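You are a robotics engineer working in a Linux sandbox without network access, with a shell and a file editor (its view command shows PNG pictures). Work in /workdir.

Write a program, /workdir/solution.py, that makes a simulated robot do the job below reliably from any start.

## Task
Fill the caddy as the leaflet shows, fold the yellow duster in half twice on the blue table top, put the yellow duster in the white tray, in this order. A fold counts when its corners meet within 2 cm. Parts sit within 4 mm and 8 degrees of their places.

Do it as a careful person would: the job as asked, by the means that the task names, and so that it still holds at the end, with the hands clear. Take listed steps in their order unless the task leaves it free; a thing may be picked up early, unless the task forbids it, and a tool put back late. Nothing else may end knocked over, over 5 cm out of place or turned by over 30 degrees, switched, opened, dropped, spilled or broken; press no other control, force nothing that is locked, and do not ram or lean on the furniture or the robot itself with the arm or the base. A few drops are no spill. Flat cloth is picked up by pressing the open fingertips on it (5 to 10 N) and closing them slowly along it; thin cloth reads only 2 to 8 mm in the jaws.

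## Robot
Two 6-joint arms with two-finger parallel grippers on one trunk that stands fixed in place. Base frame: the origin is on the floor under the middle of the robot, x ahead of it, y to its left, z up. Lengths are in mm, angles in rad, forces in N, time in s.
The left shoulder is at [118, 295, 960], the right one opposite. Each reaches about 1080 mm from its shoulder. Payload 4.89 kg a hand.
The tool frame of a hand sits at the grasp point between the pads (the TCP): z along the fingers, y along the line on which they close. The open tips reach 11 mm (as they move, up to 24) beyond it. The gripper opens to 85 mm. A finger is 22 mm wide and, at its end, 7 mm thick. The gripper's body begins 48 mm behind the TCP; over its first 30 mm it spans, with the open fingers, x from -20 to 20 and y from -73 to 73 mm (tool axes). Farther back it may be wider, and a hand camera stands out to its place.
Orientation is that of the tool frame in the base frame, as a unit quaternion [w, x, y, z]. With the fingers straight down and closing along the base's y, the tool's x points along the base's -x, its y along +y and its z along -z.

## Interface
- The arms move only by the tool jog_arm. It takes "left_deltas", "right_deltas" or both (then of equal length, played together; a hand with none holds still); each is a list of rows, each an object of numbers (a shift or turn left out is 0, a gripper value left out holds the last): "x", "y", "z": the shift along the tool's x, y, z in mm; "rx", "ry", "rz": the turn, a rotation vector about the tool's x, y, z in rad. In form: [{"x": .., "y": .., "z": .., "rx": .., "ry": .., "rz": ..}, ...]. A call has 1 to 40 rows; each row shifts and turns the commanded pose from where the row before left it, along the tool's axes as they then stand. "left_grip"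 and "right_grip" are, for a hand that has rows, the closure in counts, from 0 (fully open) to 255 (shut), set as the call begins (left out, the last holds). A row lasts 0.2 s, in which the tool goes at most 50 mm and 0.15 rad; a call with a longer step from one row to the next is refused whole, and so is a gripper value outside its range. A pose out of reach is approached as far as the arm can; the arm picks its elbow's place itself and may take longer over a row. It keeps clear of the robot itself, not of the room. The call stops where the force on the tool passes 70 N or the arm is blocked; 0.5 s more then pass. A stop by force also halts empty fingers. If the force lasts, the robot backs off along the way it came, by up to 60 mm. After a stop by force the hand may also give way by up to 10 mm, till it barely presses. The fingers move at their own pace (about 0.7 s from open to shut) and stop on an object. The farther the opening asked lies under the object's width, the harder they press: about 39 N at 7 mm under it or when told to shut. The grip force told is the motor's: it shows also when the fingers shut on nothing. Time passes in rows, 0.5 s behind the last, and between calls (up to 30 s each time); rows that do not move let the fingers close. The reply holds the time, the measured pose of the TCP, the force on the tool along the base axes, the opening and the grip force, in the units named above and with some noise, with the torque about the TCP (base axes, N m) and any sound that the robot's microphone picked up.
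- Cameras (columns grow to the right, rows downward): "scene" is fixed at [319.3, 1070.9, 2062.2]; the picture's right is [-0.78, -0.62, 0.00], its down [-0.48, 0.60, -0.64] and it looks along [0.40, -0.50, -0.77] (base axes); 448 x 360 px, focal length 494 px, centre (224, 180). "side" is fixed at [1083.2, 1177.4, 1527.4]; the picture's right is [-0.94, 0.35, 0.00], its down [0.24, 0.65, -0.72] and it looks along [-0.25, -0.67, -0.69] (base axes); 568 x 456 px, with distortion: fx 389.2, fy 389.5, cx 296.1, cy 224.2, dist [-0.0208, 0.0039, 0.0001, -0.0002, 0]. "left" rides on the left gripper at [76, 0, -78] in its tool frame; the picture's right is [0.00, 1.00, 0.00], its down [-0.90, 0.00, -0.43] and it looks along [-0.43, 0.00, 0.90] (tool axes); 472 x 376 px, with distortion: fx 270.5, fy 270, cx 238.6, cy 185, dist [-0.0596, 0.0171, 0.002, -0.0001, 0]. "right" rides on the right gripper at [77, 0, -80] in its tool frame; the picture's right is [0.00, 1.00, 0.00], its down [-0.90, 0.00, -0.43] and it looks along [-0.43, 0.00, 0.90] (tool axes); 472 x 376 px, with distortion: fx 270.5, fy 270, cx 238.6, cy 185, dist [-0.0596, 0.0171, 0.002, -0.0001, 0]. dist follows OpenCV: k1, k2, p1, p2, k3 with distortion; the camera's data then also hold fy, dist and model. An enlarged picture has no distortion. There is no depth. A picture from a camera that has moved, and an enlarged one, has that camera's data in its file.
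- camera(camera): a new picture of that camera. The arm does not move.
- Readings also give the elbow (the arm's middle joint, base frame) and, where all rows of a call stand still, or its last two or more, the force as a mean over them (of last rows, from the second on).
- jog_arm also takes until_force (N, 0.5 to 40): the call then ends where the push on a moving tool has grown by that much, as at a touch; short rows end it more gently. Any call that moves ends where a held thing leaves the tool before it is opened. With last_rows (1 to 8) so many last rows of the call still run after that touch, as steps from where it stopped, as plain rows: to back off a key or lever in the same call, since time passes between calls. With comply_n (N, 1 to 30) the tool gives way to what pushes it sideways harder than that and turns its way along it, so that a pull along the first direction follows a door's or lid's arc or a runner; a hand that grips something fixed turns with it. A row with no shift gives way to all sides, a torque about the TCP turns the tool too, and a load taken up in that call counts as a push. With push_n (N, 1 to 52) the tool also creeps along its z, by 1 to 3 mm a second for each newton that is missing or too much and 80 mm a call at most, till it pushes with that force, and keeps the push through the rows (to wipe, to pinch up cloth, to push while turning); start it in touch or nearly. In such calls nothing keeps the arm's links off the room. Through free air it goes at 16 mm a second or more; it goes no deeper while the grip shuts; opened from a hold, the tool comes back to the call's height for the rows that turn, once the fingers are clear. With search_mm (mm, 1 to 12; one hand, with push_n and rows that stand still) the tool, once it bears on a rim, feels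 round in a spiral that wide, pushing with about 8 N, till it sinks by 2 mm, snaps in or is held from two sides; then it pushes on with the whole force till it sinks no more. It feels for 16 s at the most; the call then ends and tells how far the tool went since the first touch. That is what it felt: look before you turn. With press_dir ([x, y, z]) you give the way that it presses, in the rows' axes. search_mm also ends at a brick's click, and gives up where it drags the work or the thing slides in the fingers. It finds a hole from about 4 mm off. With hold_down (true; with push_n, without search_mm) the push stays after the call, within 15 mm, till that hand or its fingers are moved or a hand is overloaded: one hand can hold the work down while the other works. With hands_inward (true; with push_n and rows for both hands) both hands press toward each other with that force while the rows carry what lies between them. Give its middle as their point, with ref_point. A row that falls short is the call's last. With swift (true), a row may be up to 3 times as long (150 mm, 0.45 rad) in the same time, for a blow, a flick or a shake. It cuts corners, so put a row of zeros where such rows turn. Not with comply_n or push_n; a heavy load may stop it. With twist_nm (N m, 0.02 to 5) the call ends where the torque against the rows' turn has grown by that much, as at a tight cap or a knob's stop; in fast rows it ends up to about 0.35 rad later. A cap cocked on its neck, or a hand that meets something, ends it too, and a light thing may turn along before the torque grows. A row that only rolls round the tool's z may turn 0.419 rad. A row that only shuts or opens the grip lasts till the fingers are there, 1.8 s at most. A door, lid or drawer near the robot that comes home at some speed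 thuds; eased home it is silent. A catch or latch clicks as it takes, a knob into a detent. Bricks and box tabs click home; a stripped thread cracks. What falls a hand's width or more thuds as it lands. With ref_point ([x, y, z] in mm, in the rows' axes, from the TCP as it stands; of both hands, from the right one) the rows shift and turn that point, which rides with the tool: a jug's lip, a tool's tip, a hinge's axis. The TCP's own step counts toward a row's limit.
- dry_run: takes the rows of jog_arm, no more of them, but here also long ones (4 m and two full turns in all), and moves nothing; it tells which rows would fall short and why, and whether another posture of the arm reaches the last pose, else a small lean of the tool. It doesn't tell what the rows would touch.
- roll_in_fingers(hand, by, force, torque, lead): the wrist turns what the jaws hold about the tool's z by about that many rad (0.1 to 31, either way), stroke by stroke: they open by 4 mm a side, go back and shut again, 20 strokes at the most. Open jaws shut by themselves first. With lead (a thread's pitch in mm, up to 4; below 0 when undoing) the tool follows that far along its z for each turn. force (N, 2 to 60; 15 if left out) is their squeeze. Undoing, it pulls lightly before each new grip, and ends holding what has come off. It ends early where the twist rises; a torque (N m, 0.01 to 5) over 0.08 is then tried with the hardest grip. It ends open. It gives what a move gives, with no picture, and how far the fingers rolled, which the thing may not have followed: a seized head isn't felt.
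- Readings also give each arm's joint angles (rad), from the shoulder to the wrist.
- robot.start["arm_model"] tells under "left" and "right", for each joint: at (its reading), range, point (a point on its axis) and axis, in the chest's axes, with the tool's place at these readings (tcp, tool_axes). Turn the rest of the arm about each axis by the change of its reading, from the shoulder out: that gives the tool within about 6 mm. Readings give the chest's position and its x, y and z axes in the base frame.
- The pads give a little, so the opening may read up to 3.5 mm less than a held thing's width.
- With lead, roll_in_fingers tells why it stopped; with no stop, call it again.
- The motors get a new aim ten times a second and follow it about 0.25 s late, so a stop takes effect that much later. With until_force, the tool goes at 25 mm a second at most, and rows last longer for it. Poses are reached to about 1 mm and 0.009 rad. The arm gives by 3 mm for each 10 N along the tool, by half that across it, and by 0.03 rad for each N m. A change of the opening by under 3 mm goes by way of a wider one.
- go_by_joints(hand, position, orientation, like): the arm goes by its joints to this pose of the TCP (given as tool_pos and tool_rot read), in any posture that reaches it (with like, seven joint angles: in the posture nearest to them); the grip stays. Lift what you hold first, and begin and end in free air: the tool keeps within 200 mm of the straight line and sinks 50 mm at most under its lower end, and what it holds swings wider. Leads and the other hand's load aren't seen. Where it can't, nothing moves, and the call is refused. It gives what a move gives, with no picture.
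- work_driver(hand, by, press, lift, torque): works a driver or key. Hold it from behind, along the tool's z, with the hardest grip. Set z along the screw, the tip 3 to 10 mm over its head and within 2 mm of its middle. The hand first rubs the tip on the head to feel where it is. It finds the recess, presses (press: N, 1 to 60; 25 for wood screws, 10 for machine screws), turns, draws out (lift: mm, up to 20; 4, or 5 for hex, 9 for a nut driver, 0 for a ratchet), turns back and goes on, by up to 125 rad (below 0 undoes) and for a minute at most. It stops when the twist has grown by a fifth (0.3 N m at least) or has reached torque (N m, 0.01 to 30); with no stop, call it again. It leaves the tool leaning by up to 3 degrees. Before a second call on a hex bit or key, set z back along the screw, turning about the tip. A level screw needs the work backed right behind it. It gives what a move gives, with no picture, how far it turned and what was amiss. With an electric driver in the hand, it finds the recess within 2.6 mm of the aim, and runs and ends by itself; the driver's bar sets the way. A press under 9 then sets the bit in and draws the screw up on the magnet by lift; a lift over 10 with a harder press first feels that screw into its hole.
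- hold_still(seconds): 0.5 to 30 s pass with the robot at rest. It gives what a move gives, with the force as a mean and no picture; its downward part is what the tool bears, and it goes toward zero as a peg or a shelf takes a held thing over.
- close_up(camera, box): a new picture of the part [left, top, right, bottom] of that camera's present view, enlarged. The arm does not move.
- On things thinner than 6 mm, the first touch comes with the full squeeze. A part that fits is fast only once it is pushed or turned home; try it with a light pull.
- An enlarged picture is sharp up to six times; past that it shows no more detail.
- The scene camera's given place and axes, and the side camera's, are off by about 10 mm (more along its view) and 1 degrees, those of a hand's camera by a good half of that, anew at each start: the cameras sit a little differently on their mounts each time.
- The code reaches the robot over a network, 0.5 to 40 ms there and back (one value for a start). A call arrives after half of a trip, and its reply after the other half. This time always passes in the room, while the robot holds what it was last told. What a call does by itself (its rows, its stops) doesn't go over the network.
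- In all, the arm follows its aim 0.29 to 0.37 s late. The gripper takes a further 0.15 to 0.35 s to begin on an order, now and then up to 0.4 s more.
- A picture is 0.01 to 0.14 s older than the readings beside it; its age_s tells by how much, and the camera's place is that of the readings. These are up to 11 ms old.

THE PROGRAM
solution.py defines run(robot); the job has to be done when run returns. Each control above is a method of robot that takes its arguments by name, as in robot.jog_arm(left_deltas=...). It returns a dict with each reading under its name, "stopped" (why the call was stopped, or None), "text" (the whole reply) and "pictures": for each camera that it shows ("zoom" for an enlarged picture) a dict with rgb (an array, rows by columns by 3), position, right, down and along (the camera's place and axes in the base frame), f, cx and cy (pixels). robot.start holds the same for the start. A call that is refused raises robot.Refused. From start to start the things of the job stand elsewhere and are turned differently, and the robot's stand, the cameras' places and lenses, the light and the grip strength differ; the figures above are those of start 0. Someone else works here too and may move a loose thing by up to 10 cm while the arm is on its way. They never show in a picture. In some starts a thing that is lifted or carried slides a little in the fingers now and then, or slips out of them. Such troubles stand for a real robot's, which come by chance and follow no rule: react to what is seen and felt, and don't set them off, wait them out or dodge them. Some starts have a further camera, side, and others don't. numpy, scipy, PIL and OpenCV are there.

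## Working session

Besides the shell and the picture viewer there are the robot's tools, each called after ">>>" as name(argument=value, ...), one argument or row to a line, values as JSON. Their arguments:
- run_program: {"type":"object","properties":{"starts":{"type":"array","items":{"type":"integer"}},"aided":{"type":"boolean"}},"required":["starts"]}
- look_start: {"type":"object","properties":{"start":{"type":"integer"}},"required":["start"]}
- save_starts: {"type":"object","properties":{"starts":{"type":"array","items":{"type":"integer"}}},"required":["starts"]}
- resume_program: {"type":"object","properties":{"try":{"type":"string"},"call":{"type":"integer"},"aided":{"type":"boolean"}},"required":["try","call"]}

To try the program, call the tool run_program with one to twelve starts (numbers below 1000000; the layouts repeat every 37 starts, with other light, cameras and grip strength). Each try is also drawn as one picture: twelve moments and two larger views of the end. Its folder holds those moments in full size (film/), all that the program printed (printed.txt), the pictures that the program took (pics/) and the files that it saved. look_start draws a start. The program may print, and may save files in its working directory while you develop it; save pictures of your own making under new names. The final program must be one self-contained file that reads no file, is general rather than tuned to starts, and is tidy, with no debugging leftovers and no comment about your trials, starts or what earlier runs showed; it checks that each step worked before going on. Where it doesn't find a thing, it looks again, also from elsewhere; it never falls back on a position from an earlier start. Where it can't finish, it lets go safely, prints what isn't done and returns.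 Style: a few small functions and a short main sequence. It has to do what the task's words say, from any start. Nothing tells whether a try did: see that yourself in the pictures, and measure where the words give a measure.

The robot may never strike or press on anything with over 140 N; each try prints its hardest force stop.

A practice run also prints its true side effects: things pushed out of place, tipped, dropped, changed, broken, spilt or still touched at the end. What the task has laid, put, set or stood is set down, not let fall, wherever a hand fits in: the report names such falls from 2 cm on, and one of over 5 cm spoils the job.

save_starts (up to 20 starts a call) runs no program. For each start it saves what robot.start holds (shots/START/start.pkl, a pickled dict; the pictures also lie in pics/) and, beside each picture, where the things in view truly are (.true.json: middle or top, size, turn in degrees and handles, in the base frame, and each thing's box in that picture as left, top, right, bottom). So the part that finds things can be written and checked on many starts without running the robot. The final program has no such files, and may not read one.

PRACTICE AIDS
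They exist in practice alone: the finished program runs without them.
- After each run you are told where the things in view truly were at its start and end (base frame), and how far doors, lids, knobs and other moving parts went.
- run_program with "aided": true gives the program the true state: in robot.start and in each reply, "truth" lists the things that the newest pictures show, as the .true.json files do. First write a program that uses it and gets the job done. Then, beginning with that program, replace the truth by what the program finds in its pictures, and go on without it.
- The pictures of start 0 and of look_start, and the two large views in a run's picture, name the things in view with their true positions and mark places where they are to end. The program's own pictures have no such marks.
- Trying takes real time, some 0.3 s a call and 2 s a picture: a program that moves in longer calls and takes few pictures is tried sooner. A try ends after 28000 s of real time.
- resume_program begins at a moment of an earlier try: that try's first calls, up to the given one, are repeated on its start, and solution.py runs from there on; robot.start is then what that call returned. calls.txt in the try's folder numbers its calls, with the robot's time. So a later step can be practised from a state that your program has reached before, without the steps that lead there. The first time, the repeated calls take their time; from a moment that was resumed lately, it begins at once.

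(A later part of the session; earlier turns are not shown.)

```bash
cd /workdir; cat src/60_parts.py src/70_plan.py src/75_look.py
```

```text
# ---------------------------------------------------------------- finding the parts

RESTING = pose(turn=np.pi / 2 * np.array([0 * Z, Y, 2 * X, X]))
ANY_WAY, FLAT = (4, 4, 4, 0.15, 0.15, 0.15), (4, 4, 4, 0, 0, 0.15)
PLAINEST_FIRST = ("blue", "pink", "yellow", "black", "orange", "white", "brass")
DICE = np.random.default_rng(0)


def agreement(shape, poses, views, count=300):
    """For each pose, how much the pictures' colours speak for the shape being there; about 1 at best."""
    points, total = np.float32(carry(poses, shape.skin[:count])), 0
    for view in views:
        sight = np.einsum("nij,ni->nj", poses[:, :3, :3], unit(at(view.camera) - at(poses)))
        facing, pixels = np.maximum(sight @ shape.normals[:count].T, 0), view.project(points)
        for colour in set(shape.colours):
            own = shape.colours[:count] == colour
            total = total + dot(facing[:, own], sample(view.evidence[colour], pixels[:, own]))
    return total * 4 / count / len(views)


def laid_down(room, shape, middles, turns):
    """Poses of the shape with these middles and turns that touch the ground, and how far their low sides gape."""
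    poses = pose(middles) @ turns @ pose(-Z * shape.height / 2)
    points = carry(poses, np.r_[shape.corners[::4 if shape.round else 1], shape.skin[:40]])
    gaps = np.sort(points[..., 2] - room.ground(points), axis=1)
    poses[:, 2, 3] -= gaps[:, 0]
    return poses, gaps[:, 7] - gaps[:, 0]


def likely_poses(room, shape, views, spots):
    """For each way of lying or standing, the pose near one of the spots that the colours speak for most."""
    for rest in RESTING[:3 if shape.round else 4]:
        middles, count = spots[DICE.integers(len(spots), size=1200)], 40
        turns = pose(turn=DICE.uniform(-np.pi, np.pi, (len(middles), 1)) * Z) @ rest
        for spread in (1, 0.7, 0.5, 0.3, 0.15, 0):
            poses, gapes = laid_down(room, shape, middles, turns)
            scores = agreement(shape, poses, views, count) - 0.01 * gapes
            best = np.argsort(-scores)[np.arange(200) % int(4 + 26 * spread)]
            jitter = spread * DICE.normal(size=(len(best), 6)) * (np.arange(len(best)) >= 30)[:, None]
            middles = middles[best] + 6 * jitter[:, :3]
            turns, count = pose(turn=jitter[:, 3:] * [0.15, 0.15, 0.4]) @ turns[best], 150
        yield poses[scores.argmax()]


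def squared(shape, T):
    """The nearest pose in which the shape stands or lies flat, about the same middle."""
    up = T[2, :3].copy()
    flat = up * [1, 1, 0] if shape.round and abs(up[2]) < 0.7 else up * (np.abs(up) == np.abs(up).max())
    return T @ pose(Z * shape.height / 2, np.cross(unit(flat), up)) @ pose(-Z * shape.height / 2)


def fitted(room, shape, T, views, flat=False):
    """The pose fitted to the edges, after a score for it and the share of edges found."""
    T, freedom = (squared(shape, T), FLAT) if flat else (T, ANY_WAY)
    T, edges = fit_edges(shape, T, views, (6, 4, 3, 2, 1.5), freedom, ground=room.ground)
    points = carry(T, np.r_[shape.corners, shape.skin[:200]])
    afloat = np.min(points[:, 2] - room.ground(points))
    likely = (0.6 + 0.4 * np.exp(-(afloat / 4) ** 2)) * (0.85 if shape.ends_differ and T[2, 2] < -0.5 else 1)
    return likely * (1.07 if flat else 1) * edges * max(agreement(shape, T[None], views)[0], 0) ** 0.2, edges, T


def best_fit(room, shape, views, poses, retries):
    """The best fit of the shape from these poses, and from shaken and reversed copies of the best so far."""
    best = max((fitted(room, shape, T, views, flat) for T in poses for flat in (False, True)), key=lambda fit: fit[0])
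    for k in range(retries):
        turn = pose(turn=DICE.normal(size=3) * 0.15) @ shifted(best[2], -at(best[2])) @ pose(turn=np.pi * X * (k % 5 == 0))
        middle = carry(best[2], [Z * shape.height / 2]) + DICE.normal(size=3) * 2.5
        fit = fitted(room, shape, laid_down(room, shape, middle, turn)[0][0], views, k % 2)
        best = max(best, fit, key=lambda fit: fit[0])
    return best


def search(room, part, views):
    """Fits of the part at the spots that show its colour most, best first."""
    chart, fits = Chart(room.table, TABLE_HALF + 15, 3), []
    chart.points[..., 2] = room.ground(chart.points) + 14
    share, seen = chart.share(views, lambda view: view.evidence[part.shape.colours[0]])
    share = ndimage.gaussian_filter(np.maximum(share, 0) * np.minimum(seen, 2), 5 / chart.cell)
    share[room.chart.read(depth_in(~room.clutter), chart.points) < 3] = 0
    while len(fits) < 5 and share.max() > 0.12 and all(fit[0] < 0.33 for fit in fits):
        peak = chart.points[np.unravel_index(share.argmax(), share.shape)]
        distance = norm(chart.points - peak)
        seeing = [view for view in views if sample(view.clear, view.project(peak[None]))[0] > 0] or views
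        poses = likely_poses(room, part.shape, seeing, chart.points[distance < 10 + part.shape.height / 3])
        fits.append(best_fit(room, part.shape, seeing, poses, 2))
        share[np.minimum(distance, norm(chart.points - middle_of(part, fits[-1][2])) - 5) < 30] = 0
    return sorted(fits, key=lambda fit: -fit[0])


def middle_of(part, T=None):
    return carry(part.pose if T is None else T, [Z * part.shape.height / 2])[0]


def explain(view, part):
    """Let the part's pixels no longer speak for or against other parts."""
    pixels = view.outline(carry(part.pose, part.shape.corners), 1)
    for image in view.evidence.values():
        image[pixels] = 0


# ---------------------------------------------------------------- keeping clear, and choosing a grasp

HOVER, WALL_HEIGHT = 70, 2000

# Room beside the part for each finger, room to keep round the fingers, and the cost of making do with that
BERTHS = ((8, 6, 0), (5.5, 3.5, 1.5), (13, 3.5, 2), (4, 2, 4))


class Skyline:
    """How high the table is built up at each spot, with these parts on it."""

    def __init__(self, room, parts):
        self.chart, self.base, self.grown = room.fine, at(room.table)[2], {}
        behind = np.maximum.accumulate(room.clutter)
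        piles = [np.minimum(2.5 * room.chart.cell * depth + foot * (depth > 0), top)
                 for depth, foot, top in ((np.cumsum(behind, axis=0), 20, 290), (depth_in(room.duster), 5, 65))]
        points = self.chart.points
        self.heights = np.float32(np.max([room.chart.read(np.maximum(*piles), points), room.ground(points) - self.base,
                                          TRAY_HEIGHT * room.on(points, "tray")], axis=0))
        self.heights[self.chart.own[..., 0] > TABLE_HALF[0]] = WALL_HEIGHT
        for part in parts:
            if part.pose is not None:
                self.add(part.shape, part.pose)

    def add(self, shape, T):
        points = carry(T, np.r_[shape.skin, shape.edge_table[0]])
        cells = np.round(local(self.chart.pose, points)[:, :2] / self.chart.cell + self.chart.count).astype(int)
        np.maximum.at(self.heights, tuple(np.clip(cells, 0, 2 * self.chart.count).T), points[:, 2] - self.base)

    def top(self, points, margin):
        """The height of the highest thing within the margin round each point."""
        if margin not in self.grown:
            size = 2 * round(margin / self.chart.cell) + 1
            kind = cv2.MORPH_ELLIPSE if margin < 20 else cv2.MORPH_RECT
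            self.grown[margin] = cv2.dilate(self.heights, cv2.getStructuringElement(kind, (size, size)))
        return self.base + self.chart.read(self.grown[margin], points)

    def gap(self, points, margin):
        return np.min(points[..., 2] - self.top(points, margin), axis=-1)

    def hand_gap(self, arm, poses, opening, margin):
        """For each pose, how far the arm could sink before it touches something."""
        return np.min([self.gap(carry(poses, finger_points(opening).reshape(-1, 3)), margin),
                       self.gap(carry(poses, HAND_BODY), 14) - 6, self.gap(arm.links(poses), 50) - 55], axis=0)


def travel(arm, sky, goal, load=None, opening=None, speed=200, low=False):
    """Go up as far as is needed to pass over everything, then across, then down to the goal."""
    start = arm.pose
    lowest = max(0 if low else at(start)[2], at(goal)[2], 0 if load is not None else sky.base + 135)
    for height in lowest + np.arange(0, 300, 12):
        up, over = (arm.within_reach(shifted(T, (height - at(T)[2]) * Z)) for T in (start, goal))
        path = np.r_[[up], arm.between(up, over, 40)]
        gap = sky.hand_gap(arm, path, max(arm.opening, opening or 0), 12).min()
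        if gap > 12 and (load is None or sky.gap(carry(path, load), 12).min() > 12):
            return arm.go(up, over, goal, speed=speed, opening=opening)
    raise Trouble("there is no free way")


def symmetries(shape):
    """The poses that lay the shape on itself."""
    turns = pose(turn=np.outer(np.arange(0, 6.2, np.pi / (12 if shape.round else 1)), Z))
    return turns if shape.ends_differ else np.r_[turns, turns @ pose(shape.height * Z, np.pi * X)]


def grasps(shape):
    """For each pair of sides: the width, tool poses in the shape's frame that hold it there, and their costs."""
    widest = shape.rings[:, :2].max(axis=0)
    top = shape.rings[shape.rings[:, 0] > 0.9 * widest[0], 2].max()
    pad = grid(np.linspace(-10, 10, 7), [0], -np.arange(1.5, 35, 3))
    for side in range(1 if shape.round else 2):
        width, span, along = 2 * widest[1 - side], 3.3 if shape.round else widest[side], (X, Y)[side]
        offsets = np.arange(-4, 5) * (max(span, 10) / 4)
        pitch, offset, height = grid(np.arange(-12, 12) * np.pi / 12, offsets, np.arange(top, 0, -1.5 - top / 25)).T[..., None]
        fingers = np.sin(pitch) * along - np.cos(pitch) * Z
        tips = frame(offset * along + height * Z, np.cross(np.cross(Z, along), fingers), fingers)
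        touch = carry(tips, pad)
        touching = (np.abs(touch @ along) < span) & (touch[..., 2] > 0) & (touch[..., 2] < top)
        count = np.maximum(touching.sum(axis=1), 1)
        centre = np.sum(touch * touching[..., None], axis=1) / count[:, None]
        lopsided = np.abs(touching @ pad[:, 0]) / count + np.abs(centre @ along) / 2
        costs = (8 if shape.round else 20) / count + 0.12 * lopsided + 0.02 * np.abs(centre[:, 2] - top / 2)
        yield width, (tips @ pose(-finger_tip(width) * Z))[count > 4], costs[count > 4]


def posture_costs(arm, sky, poses, width):
    """What it costs the arm to take these poses; infinite where it plainly cannot."""
    costs = np.full(poses.shape[:-2], np.inf)
    steep = poses[..., 2, 2] < -0.48
    T = poses[steep]
    tips = grid([-11, 11], [-width / 2 - 9, width / 2 + 9], [finger_tip(width)])
    can = arm.reaches(T) & arm.reaches(shifted(T, HOVER * Z)) & (sky.gap(carry(T, tips), 0) > 1)
    costs[steep] = np.where(can, 3 * np.arccos(np.minimum(-T[:, 2, 2], 1)) ** 1.5 + 0.25 * np.abs(arm.roll(T)), np.inf)
    return costs


def berth_costs(arm, sky, poses, costs, width):
    """The costs with that of a tight spot added, and how wide to open the hand at each pose."""
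    untried, openings, extra = np.isfinite(costs), np.zeros(costs.shape), np.full(costs.shape, np.inf)
    for room_for_finger, margin, cost in BERTHS:
        opening, fits = width + 2 * room_for_finger, untried.copy()
        fits[untried] = sky.hand_gap(arm, poses[untried], opening, margin) > 1.5
        extra[fits], openings[fits], untried = cost, opening, untried & ~fits
    return costs + extra, openings


def plan_transfer(arm, room, part, goal):
    """The best way to take the part from where it is to the goal in one grasp, or None."""
    start = frame(at(part.pose), Z, axis(part.pose, 2)) if part.shape.round and part.pose[2, 2] < 0.98 else part.pose
    ends, skies, best = [T @ symmetries(part.shape) for T in (start, goal)], [], None
    for T in (start, goal):
        skies.append(Skyline(room, [other for other in PARTS if other is not part]))
        skies[-1].add(part.shape, T)
    for width, holds, costs in grasps(part.shape):
        postures = [posture_costs(arm, sky, end[:, None] @ holds, width) for sky, end in zip(skies, ends)]
        least = costs + postures[0].min(axis=0) + postures[1].min(axis=0)
        for batch in np.array_split(np.argsort(least), len(least) // 15):
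            if least[batch[0]] >= (best.cost - 0.5 if best else np.inf):
                break
            (picking, pick_openings), (placing, place_openings) = (
                berth_costs(arm, sky, end[:, None] @ holds[batch], posture[:, batch], width)
                for sky, end, posture in zip(skies, ends, postures))
            total = costs[batch] + picking.min(axis=0) + placing.min(axis=0)
            k = total.argmin()
            i, j = picking[:, k].argmin(), placing[:, k].argmin()
            if total[k] < (best.cost if best else np.inf):
                best = SimpleNamespace(cost=total[k], width=width, hold=holds[batch[k]], start=ends[0][i], goal=ends[1][j],
                                       pick_opening=pick_openings[i, k], place_opening=place_openings[j, k])
    return best


def free_spots(room, parts, near):
    """Bare, flat spots well away from these parts and all else, the nearest to a point first."""
    sky = Skyline(room, parts)
    spots = Chart(room.table, TABLE_HALF - 70, 15).points.reshape(-1, 3)
    spots[:, 2] = room.ground(spots)
    rim = np.abs(outside(local(room.board, spots), BOARD_HALF))
    spots = spots[(sky.top(spots, 50) < spots[:, 2] + 10) & (rim > 40) & ~room.on(spots, "caddy")]
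    return spots[np.argsort(norm(spots - near))]


# ---------------------------------------------------------------- looking round

def look(arm, table, target, offset, turn=0, width=None, sky=None):
    """A picture of the target from this offset in the table's axes, or from as near to there as the arm gets."""
    eye = target + table[:3, :3] @ offset
    for _ in range(40):
        T = sight_pose(eye, target, bearing(axis(table, 0)) + turn)
        if not arm.reaches(T):
            eye = eye + 15 * level(arm.shoulder - eye)
        elif sky and sky.hand_gap(arm, T, FULLY_OPEN, 12) < 20:
            eye = eye + 12 * Z - 6 * axis(table, 0)
        else:
            break
    opening = None if arm.holds else FULLY_OPEN
    if sky:
        travel(arm, sky, T, opening=opening, speed=240)
    else:
        arm.go(T, opening=opening, speed=240)
    return snap(arm, target if width else None, width)


def park(arm):
    arm.go(frame(np.array([440, 450 * arm.side, 1100]), -X, -Z), speed=240)


def find_table(robot, arms):
    """The table's rough pose from the fixed cameras; if they don't show it, again with the arms drawn back."""
    pictures = robot.start["pictures"]
    names = [name for name in pictures if name not in ("left", "right")]
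    for _ in range(2):
        in_the_way = np.concatenate([arm.links(arm.pose) for arm in arms])
        views = [View(pictures[name], in_the_way=in_the_way) for name in names]
        table, match = find_rectangle(views, "table", TABLE_HALF + 20, Chart(pose((600, 0, TABLE_HEIGHT)), (1300, 1500), 20))
        if match > 0.2:
            return facing_away(table)
        for arm in arms:
            park(arm)
        pictures = {name: robot.camera(camera=name)["pictures"][name] for name in names}
    raise Trouble("the blue table was not found")


def best_caddy(views, table):
    finds = [find_caddy(view, table) for view in views if view.shows["wood"].mean() > 0.04]
    return max(finds, key=lambda find: find[1], default=(table, 0))


def overview(arm, table):
    """Pictures of the whole table from high up, and the pose of the caddy in them."""
    views = []
    for x, ys in ((-150, (-390, -130, 130, 390)), (-50, (260, 0, -260))):
        views += [look(arm, table, carry(table, [(x, y, 0)])[0], (-130, 0, 470)) for y in ys]
        caddy, match = best_caddy(views[-len(ys):], table)
        if match > 22:
            return views, caddy
    raise Trouble("the caddy was not found")


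def explore(arm, table):
    """Calibrate the hand's camera on the caddy's holes, and find the big things on the table."""
    views, caddy = overview(arm, table)
    stands = (((-30, 110, 270), -1.3), ((-10, 0, 290), 0), ((-30, -110, 270), 1.3), ((-150, 0, 250), 0))
    near = [look(arm, caddy, at(caddy), offset, turn, 190) for offset, turn in stands]
    views += [look(arm, caddy, carry(caddy, [(-40, y, 0)])[0], (-30, 0, 300)) for y in (-130, 130)]
    caddy, edges = fit_edges(CADDY, caddy, near + views, (12, 12, 9, 9, 6, 6, 4, 3, 2, 1.5, 1.5), (30, 30, 30, 0, 0, 0.1), calibrate=True)
    if fit_edges(CADDY, caddy, near, (1.5,), np.zeros(6))[1] < 0.5:
        raise Trouble("the camera could not be calibrated on the caddy")
    table = shifted(table, (at(caddy)[2] - CADDY.height - BOARD_HEIGHT - at(table)[2]) * Z)
    room = Room(locate(views, "table", TABLE_HALF, Chart(table, TABLE_HALF + 200, 10)))
    room.caddy = caddy
    room.board = locate(views, "wood", BOARD_HALF, Chart(shifted(room.table, BOARD_HEIGHT * Z), TABLE_HALF, 6))
    room.tray = locate(views, "white", TRAY_HALF, Chart(shifted(room.table, TRAY_HEIGHT * Z), TABLE_HALF, 6))
    room.map_duster(views)
    room.map_clutter(views)
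    return room


def track_caddy(room, views, start):
    """Fit the caddy anew, from this pose, to the rims that the parts leave in sight; they move along with it."""
    placed = [part for part in PARTS if part.placed]
    views = [view.without([carry(hole_of(start, part), part.shape.corners.clip([-99, -99, CADDY.depth], None))
                           for part in placed]) for view in views]
    caddy, edges = fit_edges(CADDY, start, views, (6, 4, 3, 2, 1.5, 1.5), (3, 3, 0, 0, 0, 0.01))
    if edges > 0.45 and norm(carry(caddy, CADDY.points) - carry(room.caddy, CADDY.points)).max() > 1.5:
        room.caddy = caddy
        for part in placed:
            part.pose = hole_of(caddy, part)
    return edges > 0.45


def survey(arm, room, whole_table=False):
    """Look over the board and its surroundings, or over the whole table, and find the parts that are still loose."""
    middle = 0 if whole_table else local(room.table, at(room.board))[1] - 40
    front = [(-200, y, -110) for y in np.arange(-450, 451, 180) if whole_table or abs(y) < 300]
    back = [(-100 + 60 * whole_table, y, -10) for y in np.arange(420, -421, -210) if whole_table or abs(y) < 300]
    sky = Skyline(room, PARTS)
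    views = [look(arm, room.table, carry(room.table, [(x, middle + y, 0)])[0], (lean, 0, 320), sky=sky)
             for x, y, lean in front + back]
    if not track_caddy(room, views, room.caddy):
        track_caddy(room, views, best_caddy(views, room.table)[0])
    room.map_duster(views)
    for view in views:
        room.weigh(view)
    for part in sorted(PARTS, key=lambda part: (not part.placed, PLAINEST_FIRST.index(part.shape.colours[0]))):
        if not part.placed:
            fits = search(room, part, views)
            part.leads = [T for score, _, T in fits[:3] if score > 0.14]
            part.pose = part.leads[0] if part.leads else None
        for view in views if part.pose is not None else ():
            explain(view, part)


def close_look(arm, room, part, offset):
    """An enlarged picture of the part, without the parts that stand in front of it."""
    middle = middle_of(part)
    view = look(arm, room.table, middle, offset, width=55 + 0.7 * part.shape.height, sky=Skyline(room, PARTS))
    nearer = lambda other: norm((middle_of(other) - at(view.camera))[:2]) < norm((middle - at(view.camera))[:2])
    view = view.without([carry(other.pose, other.shape.corners) for other in PARTS if other.placed and nearer(other)])
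    room.weigh(view)
    return view


def inspect(arm, room, part):
    """Follow the part's leads till enlarged pictures show it, and fit its pose to them; returns the pictures."""
    for part.pose in part.leads:
        views = []
        for offset in ((-90, 70, 220), (10, -70, 230), (-100, -50, 210)):
            views.append(close_look(arm, room, part, offset))
            if len(views) > 1:
                spots = middle_of(part) + grid(range(-15, 16, 3), range(-15, 16, 3), [0])
                poses = [part.pose, *likely_poses(room, part.shape, views, spots)]
                _, edges, T = best_fit(room, part.shape, views, poses, 12)
                if edges > 0.5:
                    part.pose, part.leads = T, [T]
                    return views
    part.pose, part.leads = None, []
    raise Trouble(f"the {part.name} was not found")
```

```bash
cd /workdir; cat src/80_caddy.py src/85_hands.py src/99_main.py; cat dev.py exp.py mk.sh
```

```text
# ---------------------------------------------------------------- filling the caddy

def pick(arm, room, part, plan, views):
    """Look once more from just above the part, then take it."""
    travel(arm, Skyline(room, PARTS), shifted(plan.start @ plan.hold, HOVER * Z), opening=plan.pick_opening)
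    view = snap(arm, middle_of(part), 40 + part.shape.height)
    seen, edges = fit_edges(part.shape, plan.start, [view], (3, 2, 1.5), (2, 2, 0, 0, 0, 0.05))
    if edges < 0.35 or norm(at(seen) - at(plan.start)) > 3:
        raise Trouble(f"the {part.name} has moved")
    target = fit_edges(part.shape, plan.start, views + [view], (2, 1.5), FLAT)[0] @ plan.hold
    arm.settle_at(shifted(target, HOVER * Z))
    if arm.go(target, until_force=6) and at(arm.pose)[2] > at(target)[2] + 2:
        raise Trouble(f"the fingers met something on their way to the {part.name}")
    arm.settle_at(target)
    part.pose = None
    arm.grip(0)
    if abs(arm.opening + 1.5 - plan.width) > 4:
        raise Trouble(f"the fingers did not close on the {part.name}")


def seen_hold(arm, part, hold):
    """The tool's pose on the held part: as it was, unless the hand's camera clearly shows that the part has slid."""
    tool, pads = arm.pose, pose(10 * Z)
    held = tool @ np.linalg.inv(hold)
    view = snap(arm, middle_of(part, held), 25 + part.shape.height)
    fits = []
    for drop, turn in grid([0, 4, 8, 12], [0, -0.12, 0.12]):
        slid = shifted(tool, -drop * Z) @ pads @ pose(turn=turn * Y) @ np.linalg.inv(hold @ pads)
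        T, edges = fit_edges(part.shape, slid, [view], (3, 2, 1.5, 1, 1), (3, 0.3, 3, 0, 0.1, 0), tool[:3, :3])
        step = step_between(held @ hold @ pads, T @ hold @ pads)
        slide = norm(step[:3]) + 40 * norm(step[3:])
        fits.append((edges - 0.015 * slide + 0.05 * (slide < 5), edges, slide, T))
    _, edges, slide, T = max(fits, key=lambda fit: fit[0])
    return np.linalg.inv(T) @ tool if edges > 0.4 and slide > 8 else hold


def lower(arm, target):
    """Lower the hand gently to the target and a little beyond, till something bears."""
    arm.go(shifted(target, -8 * Z), speed=12, until_force=4)


def release(arm, part, plan):
    arm.grip(plan.place_opening)
    part.pose, part.leads = plan.goal, [plan.goal]
    arm.go(shifted(arm.pose, HOVER * Z), speed=100)


def carry_to(arm, room, part, plan, height):
    """Bring the held part to this height above its goal."""
    load = carry(np.linalg.inv(plan.hold), part.shape.skin[:400])
    travel(arm, Skyline(room, PARTS), shifted(plan.goal @ plan.hold, height * Z), load)
    plan.hold = seen_hold(arm, part, plan.hold)


def insert(arm, room, part, plan):
    """Put the held part in its hole, feeling for the hole where the part bears on its rim."""
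    goal_on_caddy = np.linalg.inv(room.caddy) @ plan.goal
    for _ in range(3):
        carry_to(arm, room, part, plan, CADDY.depth + 22)
        held = carry(arm.pose @ np.linalg.inv(plan.hold), part.shape.corners)
        track_caddy(room, [snap(arm).without([held])], room.caddy)
        plan.goal = room.caddy @ goal_on_caddy
        target = plan.goal @ plan.hold
        arm.settle_at(shifted(target, (CADDY.depth + 5) * Z))
        lower(arm, target)
        if 9 < at(arm.pose)[2] - at(target)[2] < CADDY.depth + 8:
            arm.grip(None, push_n=8, search_mm=3, press_dir=(-arm.pose[2, :3]).tolist())
        if at(arm.pose)[2] - at(target)[2] < 9:
            return release(arm, part, plan)
        arm.go(shifted(arm.pose, 20 * Z), speed=100)
    raise Trouble(f"the {part.name} does not go into its hole")


def in_its_hole(room, part):
    hole = hole_of(room.caddy, part)
    upright = abs(part.pose[2, 2]) > 0.99 and (part.pose[2, 2] > 0 or not part.shape.ends_differ)
    return upright and norm(middle_of(part) - middle_of(part, hole)) < 4


def seen_seated(arm, room, part):
    """Whether the part is seen from two sides to sit in its hole."""
    views = [close_look(arm, room, part, (-100, side, 210)) for side in (-80, 80)]
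    part.pose, edges = fit_edges(part.shape, part.pose, views, (5, 3, 2, 1.5), (2, 2, 1, 0.02, 0.02, 0.02), ground=room.ground)
    track_caddy(room, [view.without([carry(part.pose, part.shape.corners)]) for view in views], room.caddy)
    return edges > 0.5 and in_its_hole(room, part)


def put_aside(arm, room, part, views, away_from):
    """Stand the part on a free spot, or else lay it there with its top toward the robot; false if neither can be done."""
    spots = free_spots(room, [other for other in PARTS if other is not part], at(part.pose))
    spots = spots[norm(spots - away_from) > 110][:40:13]
    ways = [shifted(room.table, -at(room.table)) @ pose(turn=tilt * Y) @ pose(turn=turn * Z)
            for tilt, turn in grid([0, -np.pi / 2], [0] if part.shape.round else [0, np.pi / 2])]
    plans = (plan_transfer(arm, room, part, goal) for way in ways for goal in laid_down(room, part.shape, spots, way)[0])
    plan = next(filter(None, plans), None)
    if plan:
        pick(arm, room, part, plan, views)
        carry_to(arm, room, part, plan, 22)
        lower(arm, plan.goal @ plan.hold)
        release(arm, part, plan)
    return plan is not None


def make_room(arm, room, part):
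    """Move the loose part that stands nearest to this one out of the way; false if none is near or can be taken."""
    distance = lambda other: norm(middle_of(other) - middle_of(part))
    loose = [other for other in PARTS if other is not part and not other.placed and other.leads]
    return any(put_aside(arm, room, other, inspect(arm, room, other), middle_of(part))
               for other in sorted(loose, key=distance) if distance(other) < 90)


def advance(arm, room, part):
    """Put the part in its hole or, where that takes more than one grasp, get one step nearer to it."""
    views = inspect(arm, room, part)
    part.placed = in_its_hole(room, part)
    if part.placed:
        return
    plan = plan_transfer(arm, room, part, hole_of(room.caddy, part))
    if not plan or (plan.cost > 9 and part.pose[2, 2] < 0.7):
        if put_aside(arm, room, part, views, at(room.caddy)):
            return
    if plan:
        pick(arm, room, part, plan, views)
        insert(arm, room, part, plan)
        part.placed = seen_seated(arm, room, part)
    elif not make_room(arm, room, part):
        raise Trouble(f"the {part.name} cannot be got at")


def let_go(arm, room):
    """Put what the hand still holds on a free spot, and raise the hand."""
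    if arm.holds:
        arm.go(shifted(arm.pose, 30 * Z), speed=100)
        spot = free_spots(room, PARTS, at(arm.pose))[0]
        travel(arm, Skyline(room, PARTS), shifted(arm.pose, spot + 130 * Z - at(arm.pose)), grid([-30, 30], [-30, 30], [90]))
        arm.go(shifted(arm.pose, -130 * Z), speed=25, until_force=4)
    arm.grip(arm.opening + 10)
    arm.go(shifted(arm.pose, 60 * Z), speed=100)


def fill_caddy(arm, room):
    survey(arm, room)
    for part in PARTS:
        misses = 0
        for _ in range(8):
            try:
                advance(arm, room, part)
            except Trouble as trouble:
                print(trouble)
                misses += not part.leads
                let_go(arm, room)
                survey(arm, room, whole_table=misses % 2 == 0 and misses > 0)
            if part.placed:
                part.pose = hole_of(room.caddy, part)
                break
        else:
            print(f"the {part.name} is not in the caddy")
# ---------------------------------------------------------------- hands on cloth
# A step of a hand is x, y, z of its fingertips, the bearing along which it closes, and how far its palm tips that way.

LEANS = np.radians(np.arange(-60, 61, 7.5))
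BALL_RADII = np.r_[50, 55, 50, 50, np.full(14, 55), 105, 85]


def wrapped(angle):
    return (angle + np.pi) % (2 * np.pi) - np.pi


def hand_options(arm, sky, step, flip, pinching):
    """The best poses of the hand for a step, and their costs. To pinch, it may only lean along the fingertips."""
    lean, tilt, swing = (grid(LEANS[3:-3], [0], LEANS[2:-2:3]) if pinching else grid(LEANS, LEANS[::2], [0])).T
    out = heading(step[3] + swing)
    ridge, tipped = np.cross(Z, out), (step[4] + tilt)[:, None]
    fingers = np.sin(lean)[:, None] * ridge - np.cos(lean)[:, None] * (np.sin(tipped) * out + np.cos(tipped) * Z)
    poses = frame(step[:3] + np.outer(11 * np.abs(np.sin(lean)), Z), flip * ridge, fingers) @ pose(-finger_tip(0) * Z)
    costs = lean ** 2 + tilt ** 2 + 2 * swing ** 2
    best = np.flatnonzero(arm.reaches(poses) & (fingers[:, 2] < -0.4))
    best = best[np.argsort(costs[best])][:50]
    best = best[sky.hand_gap(arm, poses[best], 40 if pinching else 15, 3) > -12]
    return poses[best], costs[best]


def arm_balls(arm, poses):
    """Centres of balls that fill the hand, the wrist, the forearm and the upper arm."""
    links = arm.links(poses)
    aside = -135 * arm.side * arm.wrist(at(poses), axis(poses, 2))[0]
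    upper = np.stack([links[:, -1] + aside, (links[:, -1] + arm.shoulder) / 2 + aside], axis=1)
    return np.concatenate([carry(poses, [(0, 0, -45), (0, 0, -105), (55, 0, -100), (0, 0, -170)]), links, upper], axis=1)


def stance(arms, sky, steps, flips, pinching):
    """Poses for a step of one or both hands that lean little and keep the arms apart; None if there are none."""
    options = [hand_options(arm, sky, step, flip, pinching) for arm, step, flip in zip(arms, steps, flips)]
    if not all(len(costs) for _, costs in options):
        return None
    if len(arms) == 1:
        return [options[0][0][0]]
    (first, first_costs), (second, second_costs) = options
    distances = norm(arm_balls(arms[0], first)[:, None, :, None] - arm_balls(arms[1], second)[:, None])
    gaps = np.min(distances - BALL_RADII - BALL_RADII[:, None], axis=(2, 3))
    costs = first_costs[:, None] + second_costs + (np.maximum(55 - gaps, 0) / 45) ** 2
    i, j = np.unravel_index(costs.argmin(), costs.shape)
    return [first[i], second[j]] if gaps[i, j] > 12 else None


def hand_paths(arms, sky, steps):
    """Each hand's poses for these steps (steps x hands x 5), of which the first is a pinch; None if one fails."""
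    steps, poses = np.array(steps, float), []
    rolls = [np.unwrap(arm.roll(frame(steps[:, k, :3], heading(steps[:, k, 3] + np.pi / 2), -Z))) for k, arm in enumerate(arms)]
    flips = [np.sign(np.cos((roll.max() + roll.min()) / 2)) for roll in rolls]
    for step in steps:
        poses.append(stance(arms, sky, step, flips, not poses))
        if poses[-1] is None:
            return None
    return dict(zip(arms, np.swapaxes(poses, 0, 1)))


def follow(paths, part=slice(1, None), **options):
    return move({arm: path[part] for arm, path in paths.items()}, **options)


def touch_down(paths, sky, opening):
    """Put the fingertips on the cloth where their paths begin."""
    for arm, path in paths.items():
        travel(arm, sky, shifted(path[0], HOVER * Z), opening=opening, speed=240, low=True)
    for arm, path in paths.items():
        arm.settle_at(shifted(path[0], 25 * Z))
        arm.go(shifted(path[0], -12 * Z), speed=25, until_force=4)


def pair(middle, angle, span):
    """The places of two hands that stand this far apart along a line."""
    return middle + np.outer((span / 2, -span / 2), heading(np.float64(angle)))


def blend(start, end, shares, lifts):
    """Steps of two hands between two pairs of steps, turning about their middle, raised by the lifts."""
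    lines = [steps[0, :3] - steps[-1, :3] for steps in (start, end)]
    turn = wrapped(bearing(lines[1]) - bearing(lines[0]))
    change = end - start
    change[:, 3] = turn + wrapped(change[:, 3] - turn)
    steps = start + np.multiply.outer(shares, change)
    for step, t, lift in zip(steps, shares, lifts):
        span = (1 - t) * norm(lines[0]) + t * norm(lines[1])
        step[:, :3] = pair(step[:, :3].mean(axis=0) + lift * Z, bearing(lines[0]) + t * turn, span)[:len(step)]
    return list(steps)


def strain(arm, points):
    """Grows with the lean that the hand needs to get to the points."""
    return (np.maximum(norm((points - arm.shoulder)[..., :2]) - 880, 0) / 100) ** 2


def lanes(arms, room, length, head, tail, run_up):
    """Good places for a cloth that trails behind the two hands, best first.

    A lane's origin is between the hands at the end of their way, its x axis the way they go, and the first hand is on
    the side of its y axis that is given with it. head and tail are the cloth's half widths.
    """
    chart = room.chart
    tall = room.on(chart.points, "caddy") | room.clutter
    in_the_way = 2 * room.on(chart.points, "board") + 3 * room.on(chart.points, "tray") + 4 * ~room.on(chart.points, "table")
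    in_the_way = ndimage.gaussian_filter(in_the_way + 10.0 * tall, 3)
    along, across = grid(np.linspace(0, 1, 7), np.linspace(-1, 1, 7)).T
    cloth = np.c_[20 - (length + 20) * along, (head + (tail - head) * along) * across, 0 * along]
    spots = Chart(room.table, TABLE_HALF, 8).points.reshape(-1, 3)
    spots = spots[norm(spots - at(room.board)) < 600]
    found = []
    for angle in np.radians(np.arange(0, 360, 15)):
        poses = pose(spots, (bearing(axis(room.table, 0)) + angle) * Z)
        cover = chart.read(in_the_way, carry(poses, cloth)).mean(axis=1)
        cover += chart.read(tall, carry(poses, cloth - run_up * X)).mean(axis=1)
        for side in (1, -1):
            costs = 40 * cover + 8 * max(0, side * axis(poses[0], 1) @ unit(arms[-1].shoulder - arms[0].shoulder) - 0.2)
            for arm, y in zip(arms, (side, -side)):
                stops = [(0, y * head, 0), (-length, y * tail, 0), (-length - run_up, y * head, 0)]
                costs = costs + strain(arm, carry(poses, stops)).sum(axis=1)
            found.append((costs.min(), poses[costs.argmin()], side))
    return [(lane, side) for _, lane, side in sorted(found, key=lambda find: find[0])[:8]]


def run(robot):
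    readings = dict(robot.start)
    arms = [Arm(robot, name, readings) for name in ("left", "right")]
    table = find_table(robot, arms)
    main, helper = sorted(arms, key=lambda arm: norm(arm.shoulder - at(table)))
    park(helper)
    room = explore(main, table)
    fill_caddy(main, room)


# ======== development harness (not part of the final program)
import pickle, time, traceback, builtins, functools
_run = run
np.set_printoptions(suppress=True, precision=1, linewidth=200)
def _offline(r): return type(r).__name__ == 'Replay'
class _Rec:
    def __init__(s, robot):
        s.robot, s.Refused, s.start, s.calls, s.truth, s.t = robot, robot.Refused, robot.start, [], {}, 0
        s.f = open('rec.pkl', 'wb') if not _offline(robot) else None
        s.keep('start', {}, robot.start)
    def keep(s, name, k, r):
        s.calls.append(name); s.t = r.get('time_s', s.t)
        for t in r.get('truth') or []:
            o = s.truth.get(t['name']); c = lambda t: np.array(t.get('centre', t.get('top')), float)
            if o and norm(c(t) - c(o)) > 4 and t['name'] != _HELD[0] and _L and 'duster' not in t['name']: log('  moved', t['name'], c(t) - c(o), t.get('tilt'))
            s.truth[t['name']] = t
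        if r.get('stopped') and 'as much as was asked' not in r['stopped'] and _L: log('  stop:', r['stopped'][:110])
        if s.f:
            r = dict(r, text=r.get('text', '')[:300] if r.get('stopped') or k.get('search_mm') else ''); r['truth'] = [{q: t.get(q) for q in ('name', 'centre', 'top', 'yaw', 'tilt', 'own_corners', 'lies_open', 'top_z') if q in t} for t in r.get('truth') or []]; k = {q: (len(v) if q.endswith('deltas') else v) for q, v in k.items()}; r['pictures'] = {n: dict(p, rgb=None) for n, p in (r.get('pictures') or {}).items()}
            pickle.dump((name, k, r), s.f); s.f.flush()
    def __getattr__(s, name):
        def call(**k):
            try: r = getattr(s.robot, name)(**k)
            except s.Refused as e:
                s.keep(name, k, {'refused': str(e)}); raise
            s.keep(name, k, r); return r
        return call
_R = None; _L = None; _HELD = [None]
def log(*a):
    _L.write('%5.0f #%d ' % (_R.t, len(_R.calls) - 1) + ' '.join(('%.2f' % x) if isinstance(x, float) else str(x) for x in a) + '\n'); _L.flush()
_TROUBLES = [0]
class _Enough(BaseException): pass
def print(*a):
    log('!!', *a); _TROUBLES[0] += 1
    if _TROUBLES[0] >= _MOST and not _offline(_R.robot): raise _Enough()
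_MOST = 4
def _err(part, T=None):
    T = part.pose if T is None else T; t = _R.truth.get(part.name)
    if T is None or not t: return '-'
    c = carry(T, [[0, 0, part.shape.height / 2]])[0]; tilt = np.degrees(np.arccos(np.clip(T[2, 2], -1, 1)))
    return '%s/%.0f(%d)' % (c - t['centre'] if norm(c - t['centre']) > 1.8 else 'ok', tilt, t['tilt'])
def _after(name, f):
    g = globals()[name]
    @functools.wraps(g)
    def h(*a, **k):
        r = g(*a, **k); f(r, *a, **k); return r
    globals()[name] = h
_after('explore', lambda r, arm, t: log('room', at(r.table), np.degrees(bearing(axis(r.table, 0))), 'caddy', at(r.caddy) - _R.truth.get('track care caddy', {}).get('centre', 0), 'mount', at(arm.mount_error)))
_after('survey', lambda r, *a, **k: log('survey', *[p.name.replace('wheel ', '')[:4] + ':' + _err(p) for p in PARTS if not p.placed and (p.pose is None or not _R.truth.get(p.name) or norm(middle_of(p) - _R.truth[p.name]['centre']) > 4)]))
_after('inspect', lambda r, arm, room, p: log('inspect', p.name, len(r), _err(p)))
_after('plan_transfer', lambda r, *a: (not r or r.cost > 4) and log('plan', *([r.cost, 'tilts', int(np.degrees(np.arccos(min(1, -(r.start @ r.hold)[2, 2])))), int(np.degrees(np.arccos(min(1, -(r.goal @ r.hold)[2, 2])))), 'open', r.pick_opening, r.place_opening] if r else [None])))
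_after('pick', lambda r, arm, room, p, *a: _HELD.__setitem__(0, p.name))
_c = [None]
def _tc(r, room, views, *a):
    if not r and len(views) > 2 or (_c[0] is not None and room.caddy is not _c[0]): log('caddy', r, len(views), at(room.caddy) - _R.truth.get('track care caddy', {}).get('centre', 0))
    _c[0] = room.caddy
_after('track_caddy', _tc)
_after('lower', lambda r, arm, t: at(arm.pose)[2] - at(t)[2] > 3 and log('lowered', at(arm.pose)[2] - at(t)[2]))
_after('seen_hold', lambda r, arm, p, hold: (r is not hold or not _err(p, arm.pose @ np.linalg.inv(r)).startswith('ok')) and log('hold', step_between(r, hold) * [1, 1, 1, 57, 57, 57] if r is not hold else 'kept', 'true', _err(p, arm.pose @ np.linalg.inv(r))))
_after('seen_seated', lambda r, arm, room, p: log('seated', r, _err(p)))
_after('put_aside', lambda r, arm, room, p, *a: log('aside', p.name, r))
def run(robot):
    global _R, _L
    _L = open('log.txt' if not _offline(robot) else '/tmp/replay_log.txt', 'w'); _R = _Rec(robot)
    try: _run(_R)
    except _Enough: pass
    except Exception:
        log(traceback.format_exc()[-900:])
        if _offline(robot): raise
    log('end, cpu', time.process_time()); _L.close(); _R.f and _R.f.close()

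def _run(robot):
    s = style(70, 0, 0, 0); G.tray_x = 52
    arms, room, T = lab_room(robot, 15)
    G.sky = Skyline(room, PARTS); note('strip')
    tent_two2([0, 1, 2, 3], s)
    C = true_corners()
    if norm(C[:, None] - C).max() < 60: tray_lay(style(48, 43, 8, 0), tilt=0.2)
#!/bin/bash
cd /workdir; cat "$@" > solution.py; python3 -m py_compile solution.py
```

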